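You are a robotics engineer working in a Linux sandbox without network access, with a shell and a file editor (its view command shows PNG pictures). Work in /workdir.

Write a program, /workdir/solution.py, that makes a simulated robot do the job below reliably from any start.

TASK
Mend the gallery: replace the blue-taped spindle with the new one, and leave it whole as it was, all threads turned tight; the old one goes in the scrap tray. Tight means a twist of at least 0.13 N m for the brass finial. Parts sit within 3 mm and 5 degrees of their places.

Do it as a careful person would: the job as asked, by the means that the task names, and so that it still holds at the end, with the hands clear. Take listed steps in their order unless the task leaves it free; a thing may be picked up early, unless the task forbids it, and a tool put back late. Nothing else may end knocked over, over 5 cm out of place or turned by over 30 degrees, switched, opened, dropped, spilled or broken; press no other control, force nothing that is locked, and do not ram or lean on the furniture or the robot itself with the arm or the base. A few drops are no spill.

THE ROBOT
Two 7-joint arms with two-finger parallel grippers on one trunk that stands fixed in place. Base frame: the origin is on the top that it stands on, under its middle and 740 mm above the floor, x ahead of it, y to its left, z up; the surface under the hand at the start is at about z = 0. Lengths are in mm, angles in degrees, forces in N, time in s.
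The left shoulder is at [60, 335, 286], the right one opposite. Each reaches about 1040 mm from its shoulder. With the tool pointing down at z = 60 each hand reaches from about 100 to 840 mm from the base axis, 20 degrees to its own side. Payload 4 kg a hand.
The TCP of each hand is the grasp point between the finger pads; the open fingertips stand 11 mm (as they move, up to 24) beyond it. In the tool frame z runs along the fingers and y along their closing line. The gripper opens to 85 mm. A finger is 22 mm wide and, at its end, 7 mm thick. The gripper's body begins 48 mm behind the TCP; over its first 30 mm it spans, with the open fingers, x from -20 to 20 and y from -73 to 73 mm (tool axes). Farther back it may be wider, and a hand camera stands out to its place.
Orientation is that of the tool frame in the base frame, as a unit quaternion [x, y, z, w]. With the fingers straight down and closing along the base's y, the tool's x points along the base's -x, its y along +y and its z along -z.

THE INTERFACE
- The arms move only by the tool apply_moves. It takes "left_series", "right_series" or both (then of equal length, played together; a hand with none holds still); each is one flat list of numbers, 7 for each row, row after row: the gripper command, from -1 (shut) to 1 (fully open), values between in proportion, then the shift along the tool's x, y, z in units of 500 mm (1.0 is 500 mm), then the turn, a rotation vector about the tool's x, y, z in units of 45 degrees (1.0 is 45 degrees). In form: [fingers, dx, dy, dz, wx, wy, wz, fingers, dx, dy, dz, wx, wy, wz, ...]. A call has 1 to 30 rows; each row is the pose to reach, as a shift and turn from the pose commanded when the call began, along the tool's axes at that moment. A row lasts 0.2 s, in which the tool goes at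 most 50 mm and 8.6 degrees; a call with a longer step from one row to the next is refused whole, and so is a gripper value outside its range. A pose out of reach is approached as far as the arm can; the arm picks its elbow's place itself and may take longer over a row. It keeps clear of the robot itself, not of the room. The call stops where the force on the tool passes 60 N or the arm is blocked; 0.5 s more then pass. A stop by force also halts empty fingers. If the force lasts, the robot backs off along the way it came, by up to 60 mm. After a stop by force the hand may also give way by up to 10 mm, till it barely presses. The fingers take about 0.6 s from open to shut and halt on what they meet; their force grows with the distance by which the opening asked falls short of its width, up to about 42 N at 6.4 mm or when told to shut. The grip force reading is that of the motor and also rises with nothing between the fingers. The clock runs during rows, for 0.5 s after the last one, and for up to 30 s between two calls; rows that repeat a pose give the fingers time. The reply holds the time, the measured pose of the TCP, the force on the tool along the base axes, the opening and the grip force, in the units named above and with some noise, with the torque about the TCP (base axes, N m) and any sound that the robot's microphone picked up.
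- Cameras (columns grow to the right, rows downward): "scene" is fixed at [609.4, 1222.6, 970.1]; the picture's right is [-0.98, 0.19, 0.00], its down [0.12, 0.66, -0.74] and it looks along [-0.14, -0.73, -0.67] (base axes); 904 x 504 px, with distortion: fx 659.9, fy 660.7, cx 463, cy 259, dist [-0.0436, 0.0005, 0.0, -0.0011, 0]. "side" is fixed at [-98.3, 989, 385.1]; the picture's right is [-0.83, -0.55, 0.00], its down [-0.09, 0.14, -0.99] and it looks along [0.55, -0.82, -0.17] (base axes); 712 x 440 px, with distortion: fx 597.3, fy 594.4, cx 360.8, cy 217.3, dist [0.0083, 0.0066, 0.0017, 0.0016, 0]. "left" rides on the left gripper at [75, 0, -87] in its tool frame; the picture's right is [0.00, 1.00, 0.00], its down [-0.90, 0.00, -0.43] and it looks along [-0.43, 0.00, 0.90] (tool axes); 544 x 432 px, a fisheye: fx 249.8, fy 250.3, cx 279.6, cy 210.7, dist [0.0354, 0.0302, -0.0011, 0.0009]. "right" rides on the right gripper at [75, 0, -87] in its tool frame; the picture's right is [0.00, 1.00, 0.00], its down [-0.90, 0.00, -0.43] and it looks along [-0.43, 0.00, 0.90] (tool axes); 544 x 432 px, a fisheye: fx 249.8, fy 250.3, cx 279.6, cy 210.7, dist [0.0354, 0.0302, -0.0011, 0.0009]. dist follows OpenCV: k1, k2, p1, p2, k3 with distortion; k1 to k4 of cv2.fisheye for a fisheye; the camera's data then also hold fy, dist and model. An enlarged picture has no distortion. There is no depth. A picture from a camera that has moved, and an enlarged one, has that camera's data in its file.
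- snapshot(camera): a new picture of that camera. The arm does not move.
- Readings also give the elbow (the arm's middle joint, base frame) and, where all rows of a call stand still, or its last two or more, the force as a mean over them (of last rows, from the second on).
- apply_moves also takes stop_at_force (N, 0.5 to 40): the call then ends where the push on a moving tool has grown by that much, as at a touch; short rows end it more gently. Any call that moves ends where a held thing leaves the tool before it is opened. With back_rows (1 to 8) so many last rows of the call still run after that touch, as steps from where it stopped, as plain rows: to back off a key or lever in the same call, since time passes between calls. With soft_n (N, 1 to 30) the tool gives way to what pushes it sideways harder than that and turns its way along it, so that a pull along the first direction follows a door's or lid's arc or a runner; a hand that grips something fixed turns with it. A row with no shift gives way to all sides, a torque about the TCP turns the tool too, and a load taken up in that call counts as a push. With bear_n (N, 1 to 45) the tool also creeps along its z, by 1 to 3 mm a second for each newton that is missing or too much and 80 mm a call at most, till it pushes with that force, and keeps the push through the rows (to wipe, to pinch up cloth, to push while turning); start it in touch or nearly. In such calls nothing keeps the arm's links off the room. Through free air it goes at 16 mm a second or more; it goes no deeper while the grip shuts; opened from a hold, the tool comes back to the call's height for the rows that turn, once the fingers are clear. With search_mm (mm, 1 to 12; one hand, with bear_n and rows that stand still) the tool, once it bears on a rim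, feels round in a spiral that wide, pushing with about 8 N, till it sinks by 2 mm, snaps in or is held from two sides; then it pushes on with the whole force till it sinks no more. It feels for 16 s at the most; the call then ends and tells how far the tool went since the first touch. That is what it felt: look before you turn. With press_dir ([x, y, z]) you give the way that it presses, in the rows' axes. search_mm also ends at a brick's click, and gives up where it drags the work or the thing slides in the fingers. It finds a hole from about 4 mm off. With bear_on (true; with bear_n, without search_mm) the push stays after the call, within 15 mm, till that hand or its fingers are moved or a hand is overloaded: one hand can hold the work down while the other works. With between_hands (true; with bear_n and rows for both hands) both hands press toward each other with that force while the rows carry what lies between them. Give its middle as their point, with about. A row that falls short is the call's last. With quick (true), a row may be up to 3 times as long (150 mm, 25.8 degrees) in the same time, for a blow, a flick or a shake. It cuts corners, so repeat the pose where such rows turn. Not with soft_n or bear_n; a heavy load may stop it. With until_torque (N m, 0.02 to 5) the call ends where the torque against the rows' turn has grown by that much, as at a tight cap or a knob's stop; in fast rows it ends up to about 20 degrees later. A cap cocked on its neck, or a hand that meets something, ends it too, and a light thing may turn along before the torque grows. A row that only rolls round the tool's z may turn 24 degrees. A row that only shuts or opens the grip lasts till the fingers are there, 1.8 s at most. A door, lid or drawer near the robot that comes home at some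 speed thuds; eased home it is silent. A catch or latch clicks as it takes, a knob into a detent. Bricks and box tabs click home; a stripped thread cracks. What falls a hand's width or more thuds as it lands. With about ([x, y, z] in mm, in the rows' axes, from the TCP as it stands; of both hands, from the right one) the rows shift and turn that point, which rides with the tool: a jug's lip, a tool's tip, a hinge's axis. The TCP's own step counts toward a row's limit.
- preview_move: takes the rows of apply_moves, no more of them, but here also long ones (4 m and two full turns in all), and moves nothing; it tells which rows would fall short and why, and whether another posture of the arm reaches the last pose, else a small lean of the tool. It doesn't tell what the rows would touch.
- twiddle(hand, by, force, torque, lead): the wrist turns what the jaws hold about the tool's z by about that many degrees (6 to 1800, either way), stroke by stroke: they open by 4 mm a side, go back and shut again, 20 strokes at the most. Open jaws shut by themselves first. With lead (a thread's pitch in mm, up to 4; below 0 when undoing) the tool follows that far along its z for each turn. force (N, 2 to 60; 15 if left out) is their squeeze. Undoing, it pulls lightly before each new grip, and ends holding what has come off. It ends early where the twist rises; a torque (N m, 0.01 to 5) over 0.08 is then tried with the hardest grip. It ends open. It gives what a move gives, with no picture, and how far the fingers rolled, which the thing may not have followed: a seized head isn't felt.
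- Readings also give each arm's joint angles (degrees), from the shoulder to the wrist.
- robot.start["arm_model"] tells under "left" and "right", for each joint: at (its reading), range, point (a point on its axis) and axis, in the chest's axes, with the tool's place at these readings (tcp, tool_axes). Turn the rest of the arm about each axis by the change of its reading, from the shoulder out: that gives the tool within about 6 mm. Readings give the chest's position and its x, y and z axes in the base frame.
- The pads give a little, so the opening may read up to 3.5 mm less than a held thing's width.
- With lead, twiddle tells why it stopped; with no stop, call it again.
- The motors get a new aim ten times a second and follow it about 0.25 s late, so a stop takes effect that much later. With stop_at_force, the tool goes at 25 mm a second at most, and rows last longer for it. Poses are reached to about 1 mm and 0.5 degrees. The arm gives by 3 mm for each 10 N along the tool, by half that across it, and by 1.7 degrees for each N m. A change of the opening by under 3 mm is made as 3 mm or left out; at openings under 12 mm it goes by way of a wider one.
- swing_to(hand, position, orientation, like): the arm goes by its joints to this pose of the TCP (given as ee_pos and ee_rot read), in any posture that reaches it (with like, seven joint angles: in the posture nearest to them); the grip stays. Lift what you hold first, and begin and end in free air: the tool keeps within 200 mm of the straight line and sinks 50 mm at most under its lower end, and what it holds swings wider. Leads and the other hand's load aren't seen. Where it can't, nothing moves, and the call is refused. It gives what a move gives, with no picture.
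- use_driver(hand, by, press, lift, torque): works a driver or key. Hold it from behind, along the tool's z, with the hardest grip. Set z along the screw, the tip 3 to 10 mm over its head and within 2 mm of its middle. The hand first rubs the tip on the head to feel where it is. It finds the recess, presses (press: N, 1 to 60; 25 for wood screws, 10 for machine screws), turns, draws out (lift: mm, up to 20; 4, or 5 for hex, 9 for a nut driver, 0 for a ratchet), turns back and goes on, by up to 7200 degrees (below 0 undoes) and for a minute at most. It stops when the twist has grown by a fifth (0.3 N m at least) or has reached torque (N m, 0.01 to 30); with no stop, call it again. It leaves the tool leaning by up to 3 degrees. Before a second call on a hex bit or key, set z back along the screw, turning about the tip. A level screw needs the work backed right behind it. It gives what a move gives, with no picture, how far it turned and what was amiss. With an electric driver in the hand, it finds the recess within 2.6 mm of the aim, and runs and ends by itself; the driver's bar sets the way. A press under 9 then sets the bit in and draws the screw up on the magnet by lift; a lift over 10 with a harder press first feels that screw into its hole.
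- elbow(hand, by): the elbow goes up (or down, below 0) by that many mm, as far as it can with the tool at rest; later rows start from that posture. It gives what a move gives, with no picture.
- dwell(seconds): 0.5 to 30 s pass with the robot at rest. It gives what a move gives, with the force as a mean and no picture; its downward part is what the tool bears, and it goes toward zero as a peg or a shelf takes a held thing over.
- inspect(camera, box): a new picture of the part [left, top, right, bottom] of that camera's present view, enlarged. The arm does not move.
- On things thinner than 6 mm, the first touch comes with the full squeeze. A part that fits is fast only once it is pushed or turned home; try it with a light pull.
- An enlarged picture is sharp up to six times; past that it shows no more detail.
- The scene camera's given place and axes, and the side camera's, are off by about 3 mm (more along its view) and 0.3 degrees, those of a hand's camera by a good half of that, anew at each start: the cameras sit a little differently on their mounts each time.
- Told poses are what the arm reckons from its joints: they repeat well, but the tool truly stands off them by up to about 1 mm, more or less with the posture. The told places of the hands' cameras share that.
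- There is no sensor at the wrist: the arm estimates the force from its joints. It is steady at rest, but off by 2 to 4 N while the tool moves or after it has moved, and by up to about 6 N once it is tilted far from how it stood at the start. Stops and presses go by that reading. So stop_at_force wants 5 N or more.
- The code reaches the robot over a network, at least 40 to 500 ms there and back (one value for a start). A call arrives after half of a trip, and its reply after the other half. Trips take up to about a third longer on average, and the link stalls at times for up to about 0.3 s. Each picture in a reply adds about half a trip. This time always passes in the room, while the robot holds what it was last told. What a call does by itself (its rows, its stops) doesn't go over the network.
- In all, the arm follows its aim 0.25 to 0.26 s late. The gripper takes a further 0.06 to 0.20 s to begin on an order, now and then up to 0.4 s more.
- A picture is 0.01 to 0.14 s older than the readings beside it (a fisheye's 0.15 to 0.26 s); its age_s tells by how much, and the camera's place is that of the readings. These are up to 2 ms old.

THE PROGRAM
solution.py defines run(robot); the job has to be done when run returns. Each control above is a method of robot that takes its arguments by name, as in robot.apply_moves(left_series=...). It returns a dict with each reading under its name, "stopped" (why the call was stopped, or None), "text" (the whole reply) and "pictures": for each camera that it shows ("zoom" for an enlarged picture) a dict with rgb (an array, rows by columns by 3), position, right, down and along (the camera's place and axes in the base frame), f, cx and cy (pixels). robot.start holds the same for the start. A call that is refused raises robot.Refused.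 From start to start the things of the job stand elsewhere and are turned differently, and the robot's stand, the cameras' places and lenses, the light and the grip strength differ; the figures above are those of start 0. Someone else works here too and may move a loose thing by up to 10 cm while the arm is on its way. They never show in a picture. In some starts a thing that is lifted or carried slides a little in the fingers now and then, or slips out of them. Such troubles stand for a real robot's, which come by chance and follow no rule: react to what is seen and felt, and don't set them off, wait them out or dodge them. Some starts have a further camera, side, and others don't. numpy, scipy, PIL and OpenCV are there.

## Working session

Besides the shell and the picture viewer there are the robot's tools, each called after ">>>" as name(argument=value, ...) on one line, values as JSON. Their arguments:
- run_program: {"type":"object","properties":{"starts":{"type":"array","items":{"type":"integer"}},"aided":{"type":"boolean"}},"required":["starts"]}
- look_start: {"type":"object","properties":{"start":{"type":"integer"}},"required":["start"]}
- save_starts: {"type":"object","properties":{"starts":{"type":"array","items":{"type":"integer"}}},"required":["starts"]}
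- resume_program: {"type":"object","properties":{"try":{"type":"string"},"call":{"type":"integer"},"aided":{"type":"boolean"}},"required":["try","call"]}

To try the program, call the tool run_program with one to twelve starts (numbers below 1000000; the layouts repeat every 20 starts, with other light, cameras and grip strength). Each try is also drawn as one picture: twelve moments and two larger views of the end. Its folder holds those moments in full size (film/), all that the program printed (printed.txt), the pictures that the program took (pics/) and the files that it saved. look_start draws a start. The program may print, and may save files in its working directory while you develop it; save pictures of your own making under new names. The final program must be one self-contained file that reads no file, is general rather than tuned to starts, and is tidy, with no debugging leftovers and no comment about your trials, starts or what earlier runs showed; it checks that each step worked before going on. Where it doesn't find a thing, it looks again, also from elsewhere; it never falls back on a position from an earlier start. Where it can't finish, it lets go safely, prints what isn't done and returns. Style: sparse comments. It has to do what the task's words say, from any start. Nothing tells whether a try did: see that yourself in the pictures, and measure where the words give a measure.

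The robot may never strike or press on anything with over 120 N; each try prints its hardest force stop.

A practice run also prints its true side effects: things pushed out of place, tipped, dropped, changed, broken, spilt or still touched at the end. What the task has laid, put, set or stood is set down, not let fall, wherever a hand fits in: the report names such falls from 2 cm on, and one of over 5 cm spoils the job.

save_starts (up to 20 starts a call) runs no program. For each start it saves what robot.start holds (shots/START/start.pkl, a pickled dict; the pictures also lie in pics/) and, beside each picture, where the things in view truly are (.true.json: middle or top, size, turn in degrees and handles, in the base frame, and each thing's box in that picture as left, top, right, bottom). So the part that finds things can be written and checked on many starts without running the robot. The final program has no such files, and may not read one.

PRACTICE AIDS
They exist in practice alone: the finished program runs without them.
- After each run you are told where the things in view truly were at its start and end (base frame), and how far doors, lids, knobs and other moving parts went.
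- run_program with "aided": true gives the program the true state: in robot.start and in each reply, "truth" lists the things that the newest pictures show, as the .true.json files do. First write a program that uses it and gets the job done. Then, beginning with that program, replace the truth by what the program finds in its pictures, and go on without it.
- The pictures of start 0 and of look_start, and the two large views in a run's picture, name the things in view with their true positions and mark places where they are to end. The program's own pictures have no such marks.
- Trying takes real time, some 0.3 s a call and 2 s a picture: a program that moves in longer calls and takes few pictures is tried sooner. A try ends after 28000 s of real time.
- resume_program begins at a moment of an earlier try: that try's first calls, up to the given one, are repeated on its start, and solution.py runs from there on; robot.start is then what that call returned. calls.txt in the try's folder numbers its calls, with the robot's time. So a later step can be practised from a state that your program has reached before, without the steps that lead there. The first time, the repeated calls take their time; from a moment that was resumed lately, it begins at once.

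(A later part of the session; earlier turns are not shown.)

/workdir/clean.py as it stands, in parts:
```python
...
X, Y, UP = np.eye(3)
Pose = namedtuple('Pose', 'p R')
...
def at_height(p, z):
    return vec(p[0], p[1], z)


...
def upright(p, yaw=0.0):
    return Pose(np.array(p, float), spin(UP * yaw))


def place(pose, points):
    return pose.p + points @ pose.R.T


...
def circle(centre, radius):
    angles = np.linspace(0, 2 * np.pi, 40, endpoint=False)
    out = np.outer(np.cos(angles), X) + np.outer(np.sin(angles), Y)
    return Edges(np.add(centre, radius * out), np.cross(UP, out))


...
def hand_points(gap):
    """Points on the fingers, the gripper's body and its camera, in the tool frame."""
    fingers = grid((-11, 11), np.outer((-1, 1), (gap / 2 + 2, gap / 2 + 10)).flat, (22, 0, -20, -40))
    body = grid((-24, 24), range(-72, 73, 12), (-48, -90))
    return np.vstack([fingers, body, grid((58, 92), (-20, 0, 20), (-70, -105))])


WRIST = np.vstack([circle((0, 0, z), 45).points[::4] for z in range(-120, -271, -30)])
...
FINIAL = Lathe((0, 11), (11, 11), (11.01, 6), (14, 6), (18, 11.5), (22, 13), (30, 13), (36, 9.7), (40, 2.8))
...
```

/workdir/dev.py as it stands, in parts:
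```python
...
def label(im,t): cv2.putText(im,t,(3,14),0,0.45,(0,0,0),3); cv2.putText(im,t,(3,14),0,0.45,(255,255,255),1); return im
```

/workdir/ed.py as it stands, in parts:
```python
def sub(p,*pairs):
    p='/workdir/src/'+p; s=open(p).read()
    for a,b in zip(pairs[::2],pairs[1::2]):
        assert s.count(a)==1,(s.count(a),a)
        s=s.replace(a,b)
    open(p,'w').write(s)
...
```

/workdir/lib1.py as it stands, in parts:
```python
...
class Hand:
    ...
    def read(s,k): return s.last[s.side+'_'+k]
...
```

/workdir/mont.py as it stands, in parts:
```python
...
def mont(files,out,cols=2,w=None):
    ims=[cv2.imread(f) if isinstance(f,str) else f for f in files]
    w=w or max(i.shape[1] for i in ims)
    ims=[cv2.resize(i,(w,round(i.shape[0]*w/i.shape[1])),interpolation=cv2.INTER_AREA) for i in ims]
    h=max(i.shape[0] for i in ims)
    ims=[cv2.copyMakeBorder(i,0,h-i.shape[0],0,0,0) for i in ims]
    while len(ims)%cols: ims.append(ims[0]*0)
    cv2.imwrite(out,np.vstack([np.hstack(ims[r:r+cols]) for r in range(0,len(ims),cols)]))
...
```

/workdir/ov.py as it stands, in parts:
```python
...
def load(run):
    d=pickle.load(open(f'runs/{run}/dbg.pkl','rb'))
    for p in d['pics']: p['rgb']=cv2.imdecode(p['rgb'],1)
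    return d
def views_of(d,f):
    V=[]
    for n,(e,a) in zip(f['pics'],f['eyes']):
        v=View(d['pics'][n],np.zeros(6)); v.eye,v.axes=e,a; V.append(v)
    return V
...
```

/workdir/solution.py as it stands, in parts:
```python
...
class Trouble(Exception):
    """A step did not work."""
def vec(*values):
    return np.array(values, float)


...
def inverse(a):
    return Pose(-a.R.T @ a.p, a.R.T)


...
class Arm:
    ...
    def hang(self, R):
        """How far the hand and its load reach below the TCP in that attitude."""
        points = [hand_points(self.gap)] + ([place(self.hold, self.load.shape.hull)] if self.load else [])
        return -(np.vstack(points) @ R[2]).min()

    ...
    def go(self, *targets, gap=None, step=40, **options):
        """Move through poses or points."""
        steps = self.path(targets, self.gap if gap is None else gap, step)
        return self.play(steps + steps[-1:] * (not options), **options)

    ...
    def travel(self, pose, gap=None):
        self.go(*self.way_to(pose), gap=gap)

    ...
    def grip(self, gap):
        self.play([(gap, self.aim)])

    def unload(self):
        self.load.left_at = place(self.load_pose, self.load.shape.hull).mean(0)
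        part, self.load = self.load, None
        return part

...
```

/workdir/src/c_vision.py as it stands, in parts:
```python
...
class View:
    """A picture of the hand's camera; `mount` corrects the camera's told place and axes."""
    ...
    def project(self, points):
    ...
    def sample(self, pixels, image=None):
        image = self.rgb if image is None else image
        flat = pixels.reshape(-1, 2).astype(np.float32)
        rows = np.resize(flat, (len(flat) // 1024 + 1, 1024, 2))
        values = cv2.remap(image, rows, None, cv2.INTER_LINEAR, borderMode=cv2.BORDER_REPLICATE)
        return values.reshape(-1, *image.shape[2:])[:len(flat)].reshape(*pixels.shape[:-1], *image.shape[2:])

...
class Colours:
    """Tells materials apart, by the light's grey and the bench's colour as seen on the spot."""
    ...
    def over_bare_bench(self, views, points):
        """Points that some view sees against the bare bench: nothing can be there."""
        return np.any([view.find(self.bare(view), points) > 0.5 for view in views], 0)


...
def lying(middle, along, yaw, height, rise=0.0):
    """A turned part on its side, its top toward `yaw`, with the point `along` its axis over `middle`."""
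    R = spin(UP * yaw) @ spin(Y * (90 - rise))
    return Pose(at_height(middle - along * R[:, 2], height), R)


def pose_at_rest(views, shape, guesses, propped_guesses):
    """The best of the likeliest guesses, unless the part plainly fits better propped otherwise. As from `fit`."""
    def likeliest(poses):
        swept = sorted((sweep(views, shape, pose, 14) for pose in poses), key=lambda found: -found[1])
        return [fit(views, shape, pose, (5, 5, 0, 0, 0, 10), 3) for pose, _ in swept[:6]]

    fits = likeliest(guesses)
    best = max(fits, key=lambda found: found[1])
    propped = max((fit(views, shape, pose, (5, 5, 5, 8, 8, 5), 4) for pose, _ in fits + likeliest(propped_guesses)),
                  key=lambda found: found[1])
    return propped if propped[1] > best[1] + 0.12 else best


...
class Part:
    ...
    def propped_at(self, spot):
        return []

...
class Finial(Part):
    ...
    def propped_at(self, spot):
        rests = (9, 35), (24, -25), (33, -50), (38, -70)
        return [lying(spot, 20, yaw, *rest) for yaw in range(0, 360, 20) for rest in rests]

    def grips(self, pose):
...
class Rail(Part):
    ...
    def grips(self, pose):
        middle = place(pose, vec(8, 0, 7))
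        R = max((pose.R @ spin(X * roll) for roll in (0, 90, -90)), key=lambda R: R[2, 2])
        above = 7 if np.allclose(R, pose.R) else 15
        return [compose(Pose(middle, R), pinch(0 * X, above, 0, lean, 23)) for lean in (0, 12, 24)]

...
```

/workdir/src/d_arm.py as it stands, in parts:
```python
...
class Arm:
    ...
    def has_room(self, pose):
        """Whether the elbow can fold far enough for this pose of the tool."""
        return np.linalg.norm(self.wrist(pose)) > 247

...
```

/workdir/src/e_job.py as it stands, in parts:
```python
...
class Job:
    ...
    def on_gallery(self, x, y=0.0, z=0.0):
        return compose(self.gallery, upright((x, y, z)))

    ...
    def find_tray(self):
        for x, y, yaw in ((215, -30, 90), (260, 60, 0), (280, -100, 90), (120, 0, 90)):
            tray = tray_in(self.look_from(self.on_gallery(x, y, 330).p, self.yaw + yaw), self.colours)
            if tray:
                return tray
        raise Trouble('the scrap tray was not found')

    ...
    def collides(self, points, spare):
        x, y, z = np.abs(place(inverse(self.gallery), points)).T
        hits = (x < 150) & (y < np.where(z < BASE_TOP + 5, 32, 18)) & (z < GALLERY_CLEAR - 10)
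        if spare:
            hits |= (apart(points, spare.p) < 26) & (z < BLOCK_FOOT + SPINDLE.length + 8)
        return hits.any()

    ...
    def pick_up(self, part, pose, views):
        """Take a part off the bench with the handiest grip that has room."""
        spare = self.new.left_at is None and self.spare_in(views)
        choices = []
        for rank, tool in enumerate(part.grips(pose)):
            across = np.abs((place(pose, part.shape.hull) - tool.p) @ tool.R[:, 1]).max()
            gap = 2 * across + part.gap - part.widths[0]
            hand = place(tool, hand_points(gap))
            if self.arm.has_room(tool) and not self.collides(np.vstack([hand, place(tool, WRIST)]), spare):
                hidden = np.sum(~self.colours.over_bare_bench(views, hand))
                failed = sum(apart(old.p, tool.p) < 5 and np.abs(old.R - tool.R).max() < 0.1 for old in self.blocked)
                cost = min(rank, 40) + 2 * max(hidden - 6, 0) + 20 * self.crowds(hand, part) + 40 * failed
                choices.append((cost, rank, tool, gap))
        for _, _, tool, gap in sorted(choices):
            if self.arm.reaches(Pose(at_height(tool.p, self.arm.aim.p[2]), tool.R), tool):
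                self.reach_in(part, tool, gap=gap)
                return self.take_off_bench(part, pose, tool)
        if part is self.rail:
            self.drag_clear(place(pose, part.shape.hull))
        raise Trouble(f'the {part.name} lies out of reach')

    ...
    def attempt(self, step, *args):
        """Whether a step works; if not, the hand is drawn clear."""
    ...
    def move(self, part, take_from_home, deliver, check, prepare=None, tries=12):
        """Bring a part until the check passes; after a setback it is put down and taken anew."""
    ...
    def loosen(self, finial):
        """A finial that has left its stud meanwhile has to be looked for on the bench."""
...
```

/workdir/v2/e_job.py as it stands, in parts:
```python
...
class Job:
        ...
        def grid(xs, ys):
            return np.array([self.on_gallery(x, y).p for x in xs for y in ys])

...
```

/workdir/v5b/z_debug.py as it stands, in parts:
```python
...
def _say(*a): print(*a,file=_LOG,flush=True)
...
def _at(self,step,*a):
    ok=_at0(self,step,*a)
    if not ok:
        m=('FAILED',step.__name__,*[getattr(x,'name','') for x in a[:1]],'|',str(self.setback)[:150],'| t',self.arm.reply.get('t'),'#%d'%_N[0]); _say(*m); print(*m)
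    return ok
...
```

View /workdir/pics/m.png

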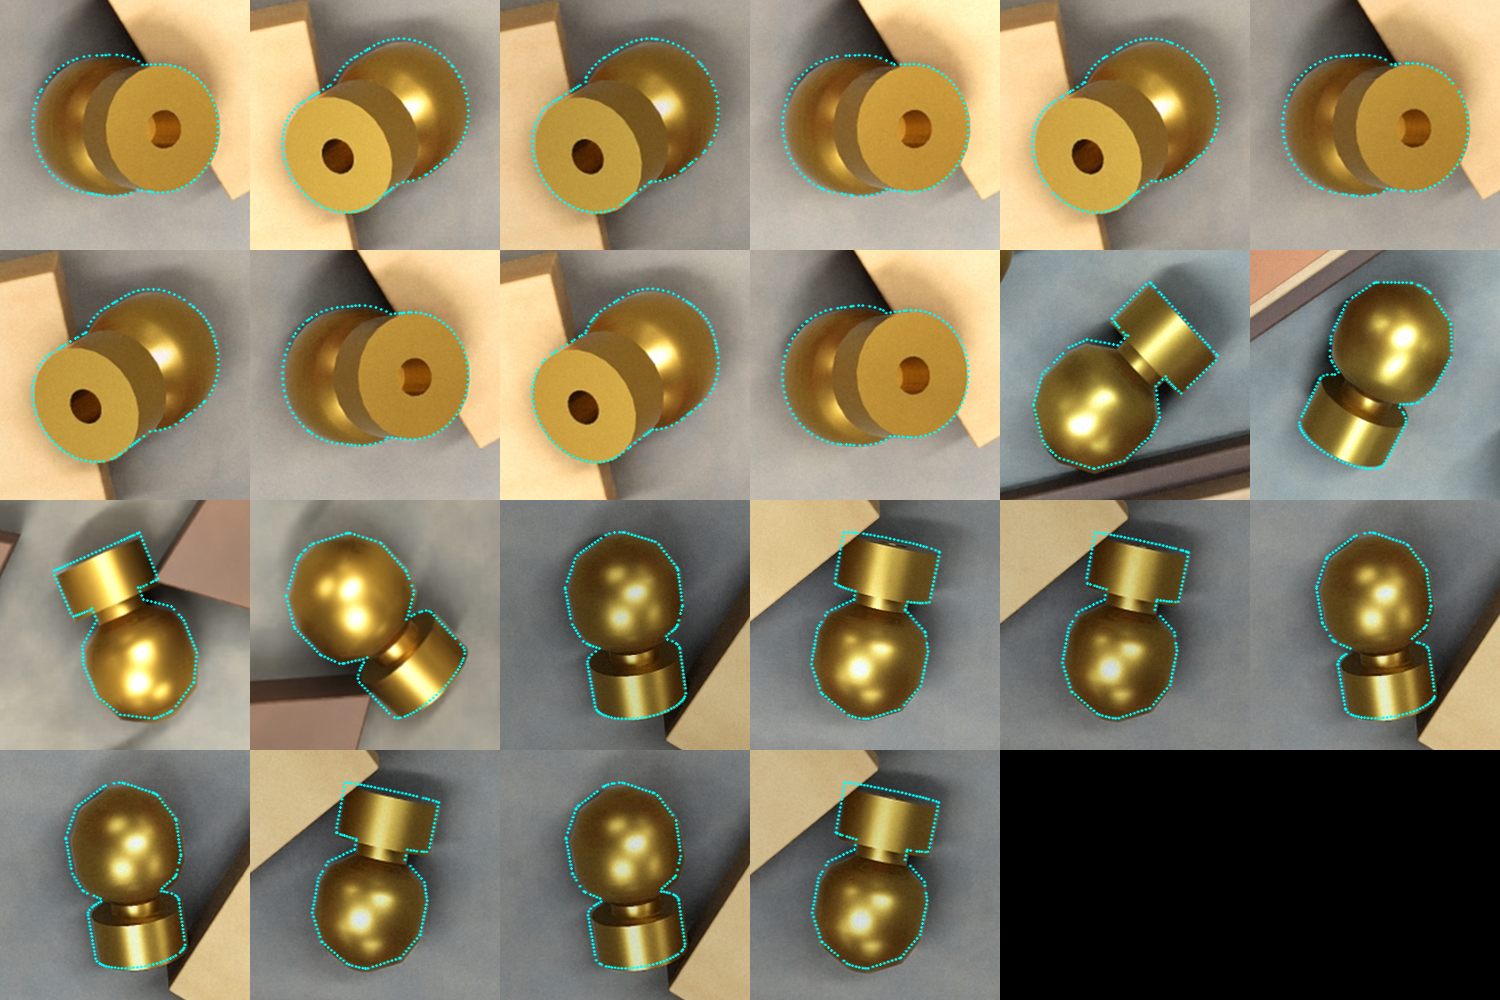

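```bash
cd /workdir && python3 - <<'E'
from ed import *
sub('c_vision.py','''    best = max(fits, key=lambda found: found[1])
    propped = max(''','''    best = max(fits, key=lambda found: found[1])
    if best[1] > 0.88:
        return best
    propped = max(''')
E
sh mk.sh; grep -H "in the way" runs/046*/printed.txt | sed -E 's/runs.046_//; s/.printed.*#/ /' | tr '\n' ';'; cat > t15.py <<'E'
from ov import *
exec(open('src/d_arm.py').read()); exec(open('src/e_job.py').read())
class R: start=pickle.load(open('shots/18/start.pkl','rb'))
ims=[]
for run,call in (('046_start18',129),('046_start6',112),('046_start4',254),('046_start15',334),('046_start0',209),('046_start12',201),('046_start8',187),('046_start14',260)):
    d=load(run); J=Job(R); J.gallery=Pose(*d['gallery']); C=J.colours=Colours.__new__(Colours); C.grey,C.bench=d['grey'],d['bench']
    F=[f for f in d['fits'] if f['who'].endswith('pose_at_rest') and d['pics'][f['pics'][0]]['call']<call]
    f=F[-1]; V=views_of(d,f); spot=at_height(place(Pose(*f['guess']),20*UP),0); part=J.finials[0]
    pose,s=pose_at_rest(V,FINIAL,[upright(spot)]+[lying(spot,20,k,11,5.2) for k in range(0,360,10)],part.propped_at(spot))
    n=f['pics'][-1]; wide=[k for k in range(n) if d['pics'][k].get('model')=='fisheye'][-2:]+[n+1]
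    W=[View(d['pics'][k],d['mount']) for k in wide]
    rows=[]
    for rank,tool in enumerate(part.grips(pose)):
        across = np.abs((place(pose, part.shape.hull) - tool.p) @ tool.R[:, 1]).max(); gap = 2 * across + part.gap - part.widths[0]
        hand = place(tool, hand_points(gap))
        if J.arm.has_room(tool) and not J.collides(np.vstack([hand, place(tool, WRIST)]), None):
            hid=~C.over_bare_bench(W,hand); low=hand[:,2]<30
            rows.append((min(rank,40)+2*max(hid.sum()-6,0),(hid&low).sum(),rank,tool,gap,hand))
    old=min(rows,key=lambda r:(r[0],r[2])); new=min(rows,key=lambda r:(r[0]+8*r[1],r[2]))
    print(run,call,'%.2f'%s,place(pose,20*UP).round(),pose.R[:,2].round(2),'old',old[:3],'new',new[:3],[r[1] for r in rows[:32]])
    c=place(pose,20*UP); g=grid(np.arange(-75,75,0.5),np.arange(-75,75,0.5)).reshape(300,300,3)+at_height(c,12)
    im=W[-1].sample(W[-1].project(g)).astype(np.uint8)[:,:,::-1].copy()
    for r,col in ((old,(0,0,255)),(new,(0,255,0))):
        for p in r[5][r[5][:,2]<30]: cv2.circle(im,(int((p[1]-c[1])*2+150),int((p[0]-c[0])*2+150)),3 if col[2] else 2,col,-1)
    ims.append(label(im,run))
mont(ims,'pics/m.png',4,300)
E
python3 t15.py
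```

```text
1572 clean.py
start0 209;start15 334;start18 129;start18 145;start18 161;start2 276;start4 254;start6 112;046_start18 129 1.00 [420. -30.  13.] [0.18 0.98 0.09] old (np.int64(16), np.int64(1), 16) new (np.int64(16), np.int64(1), 16) [np.int64(4), np.int64(4), np.int64(4), np.int64(4), np.int64(4), np.int64(4), np.int64(3), np.int64(7), np.int64(8), np.int64(8), np.int64(6), np.int64(7), np.int64(3), np.int64(2), np.int64(2), np.int64(2), np.int64(1), np.int64(0), np.int64(3), np.int64(2), np.int64(1), np.int64(0), np.int64(1), np.int64(4), np.int64(3), np.int64(2), np.int64(2), np.int64(3), np.int64(10), np.int64(8), np.int64(7), np.int64(7)]
046_start6 112 1.00 [410. -10.  13.] [-0.81  0.59  0.09] old (np.int64(13), np.int64(1), 9) new (np.int64(13), np.int64(1), 9) [np.int64(6), np.int64(6), np.int64(4), np.int64(7), np.int64(6), np.int64(6), np.int64(6), np.int64(4), np.int64(1), np.int64(1), np.int64(1), np.int64(1), np.int64(6), np.int64(8), np.int64(5), np.int64(4), np.int64(3), np.int64(2), np.int64(2), np.int64(3), np.int64(3), np.int64(2), np.int64(2), np.int64(2), np.int64(8), np.int64(8), np.int64(4), np.int64(7), np.int64(1), np.int64(1), np.int64(1), np.int64(1)]
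046_start4 254 0.94 [256.  17.  13.] [0.9  0.43 0.09] old (7, np.int64(2), 7) new (np.int64(16), np.int64(0), 14) [np.int64(3), np.int64(4), np.int64(2), np.int64(3), np.int64(4), np.int64(4), np.int64(3), np.int64(2), np.int64(4), np.int64(4), np.int64(4), np.int64(2), np.int64(0), np.int64(0), np.int64(0), np.int64(2), np.int64(0), np.int64(0), np.int64(0), np.int64(0), np.int64(0), np.int64(0), np.int64(0), np.int64(0), np.int64(0), np.int64(0), np.int64(0), np.int64(4), np.int64(4), np.int64(2), np.int64(4), np.int64(0)]
046_start15 334 1.00 [532.  44.  13.] [-0.04  1.    0.09] old (np.int64(7), np.int64(2), 3) new (np.int64(7), np.int64(2), 3) [np.int64(4), np.int64(3), np.int64(3), np.int64(2), np.int64(3), np.int64(3), np.int64(3), np.int64(4), np.int64(5), np.int64(7), np.int64(5), np.int64(4), np.int64(3), np.int64(3), np.int64(2), np.int64(3), np.int64(0), np.int64(0), np.int64(0), np.int64(0), np.int64(0), np.int64(0), np.int64(0), np.int64(0), np.int64(3), np.int64(3), np.int64(2), np.int64(3), np.int64(7), np.int64(7), np.int64(4), np.int64(3)]
046_start0 209 0.95 [515. 290.  13.] [0.1  0.99 0.09] old (np.int64(3), np.int64(4), 1) new (10, np.int64(0), 10) [np.int64(4), np.int64(4), np.int64(4), np.int64(4), np.int64(3), np.int64(0), np.int64(8), np.int64(6), np.int64(2), np.int64(3), np.int64(4), np.int64(2), np.int64(3), np.int64(3), np.int64(2), np.int64(3), np.int64(8), np.int64(8), np.int64(6), np.int64(0), np.int64(0), np.int64(0), np.int64(3), np.int64(2), np.int64(2), np.int64(4), np.int64(3), np.int64(3), np.int64(6), np.int64(4), np.int64(4), np.int64(8)]
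046_start12 201 0.94 [316. 192.  20.] [0. 0. 1.] old (0, np.int64(0), 0) new (0, np.int64(0), 0) [np.int64(0), np.int64(0), np.int64(0), np.int64(0), np.int64(0), np.int64(0), np.int64(0), np.int64(0), np.int64(0), np.int64(0), np.int64(0), np.int64(0)]
046_start8 187 0.91 [294. -20.  22.] [-0.11  0.58 -0.81] old (np.int64(4), np.int64(1), 2) new (np.int64(4), np.int64(1), 2) [np.int64(3), np.int64(1), np.int64(1), np.int64(3), np.int64(2), np.int64(2), np.int64(1), np.int64(0), np.int64(0), np.int64(2), np.int64(2), np.int64(2), np.int64(2), np.int64(0), np.int64(0), np.int64(1), np.int64(1), np.int64(1), np.int64(0), np.int64(0), np.int64(0), np.int64(0), np.int64(0), np.int64(0)]
046_start14 260 0.98 [232. 235.  13.] [0.86 0.51 0.09] old (40, np.int64(2), 48) new (40, np.int64(0), 51) [np.int64(2), np.int64(2), np.int64(0), np.int64(0), np.int64(2), np.int64(2)]
```

View /workdir/pics/m.png

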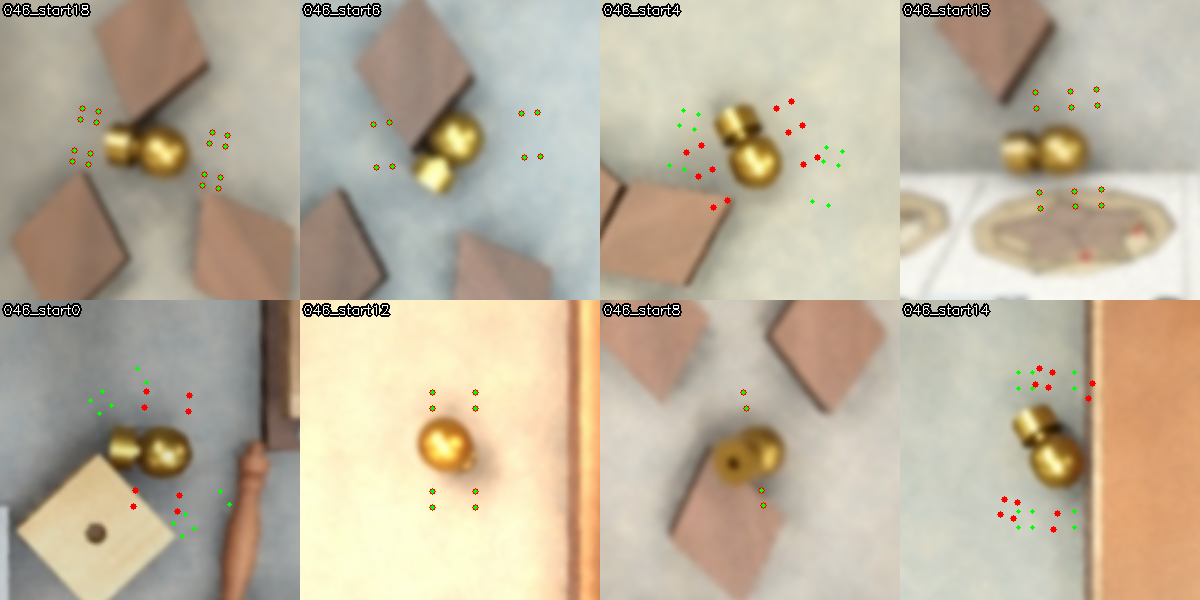

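```bash
cd /workdir && python3 - <<'E'
from ed import *
sub('e_job.py','''                hidden = np.sum(~self.colours.over_bare_bench(views, hand))
''','''                hidden = ~self.colours.over_bare_bench(views, hand)
                cramped = 2 * max(hidden.sum() - 6, 0) + 8 * hidden[hand[:, 2] < 30].sum() * (part.spot is None)
''','cost = min(rank, 40) + 2 * max(hidden - 6, 0) + 20','cost = min(rank, 40) + cramped + 20')
E
cat > z_drop.py <<'E'

# ======== recovery practice (not part of the final program)
def _steps(J):
    rng=np.random.default_rng(int(J.robot.start['pictures']['left']['rgb'].astype(int).sum())%100000)
    def out(*m): _say(*m); print(*m)
    def release(part,p):
        a=J.arm
        a.travel(Pose(at_height(p,max(p[2]+a.hang(a.aim.R),a.aim.p[2])),a.aim.R))
        a.go(at_height(a.aim.p,p[2]+a.hang(a.aim.R)))
        a.unload(); part.spot=None; a.grip(a.width+5); a.grip(85); a.go(at_height(a.aim.p,max(a.aim.p[2],230)))
        out('DROP',place(inverse(J.gallery),p).round(0),'#%d'%_N[0])
    def finial_test():
        f=J.finials[int(rng.uniform()<0.65)]
        if not (J.loosen(f) and J.attempt(J.bring,J.new,J.pull_spare,lambda s:release(s,at_height(J.find_tray().p,10)))): return False
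        def where():
            spot=J.on_gallery(0.3*f.post,-98).p; top=J.on_gallery(f.post).p; u=rng.uniform()
            if u<0.3: return at_height(spot,rng.uniform(80,192))
            if u<0.9: return at_height(spot+(top-spot)*rng.uniform(),192)
            return at_height(top+vec(*rng.normal(0,3,2),0),rng.uniform(160,192))
        n=0
        while _N[0]<400:
            f.left_at=None
            if not J.attempt(J.bring,f,J.lift_finial,lambda f:release(f,where())) and (J.arm.load or f.left_at is None): return False
            if not J.move(f,None,J.place_finial,J.measure_on_post,tries=6): out('GAVE UP after',n); return False
            n+=1
        out('CYCLES',n); return True
    yield 'aside',J.persist,J.make_room
    yield 'survey',J.persist,J.survey
    yield 'test',finial_test
Job.steps=_steps
_sb0=Job.search_bench
def _sb(self,part):
    if _N[0]>560: raise Trouble('out of calls')
    return _sb0(self,part)
Job.search_bench=_sb
E
sed -i "s/m=('FAILED',step.__name__,\*\[getattr(x,'name','') for x in a\[:1\]\],'|',str(self.setback)\[:150\],'| t',self.arm.reply.get('t'),'#%d'%_N\[0\]); _say(\*m); print(\*m)/m=('FAILED',step.__name__,'|',str(self.setback)[:110],'#%d'%_N[0]); _say(*m); step.__name__ in('measure_on_post','see_rail_home','see_fitted','see_scrapped') or print(*m)/" src/z_debug.py; grep -n FAILED src/z_debug.py | cut -c1-220
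sh mk.sh; cat z_drop.py >> solution.py
```

```text
50:        m=('FAILED',step.__name__,'|',str(self.setback)[:110],'#%d'%_N[0]); _say(*m); step.__name__ in('measure_on_post','see_rail_home','see_fitted','see_scrapped') or print(*m)
1573 clean.py
```

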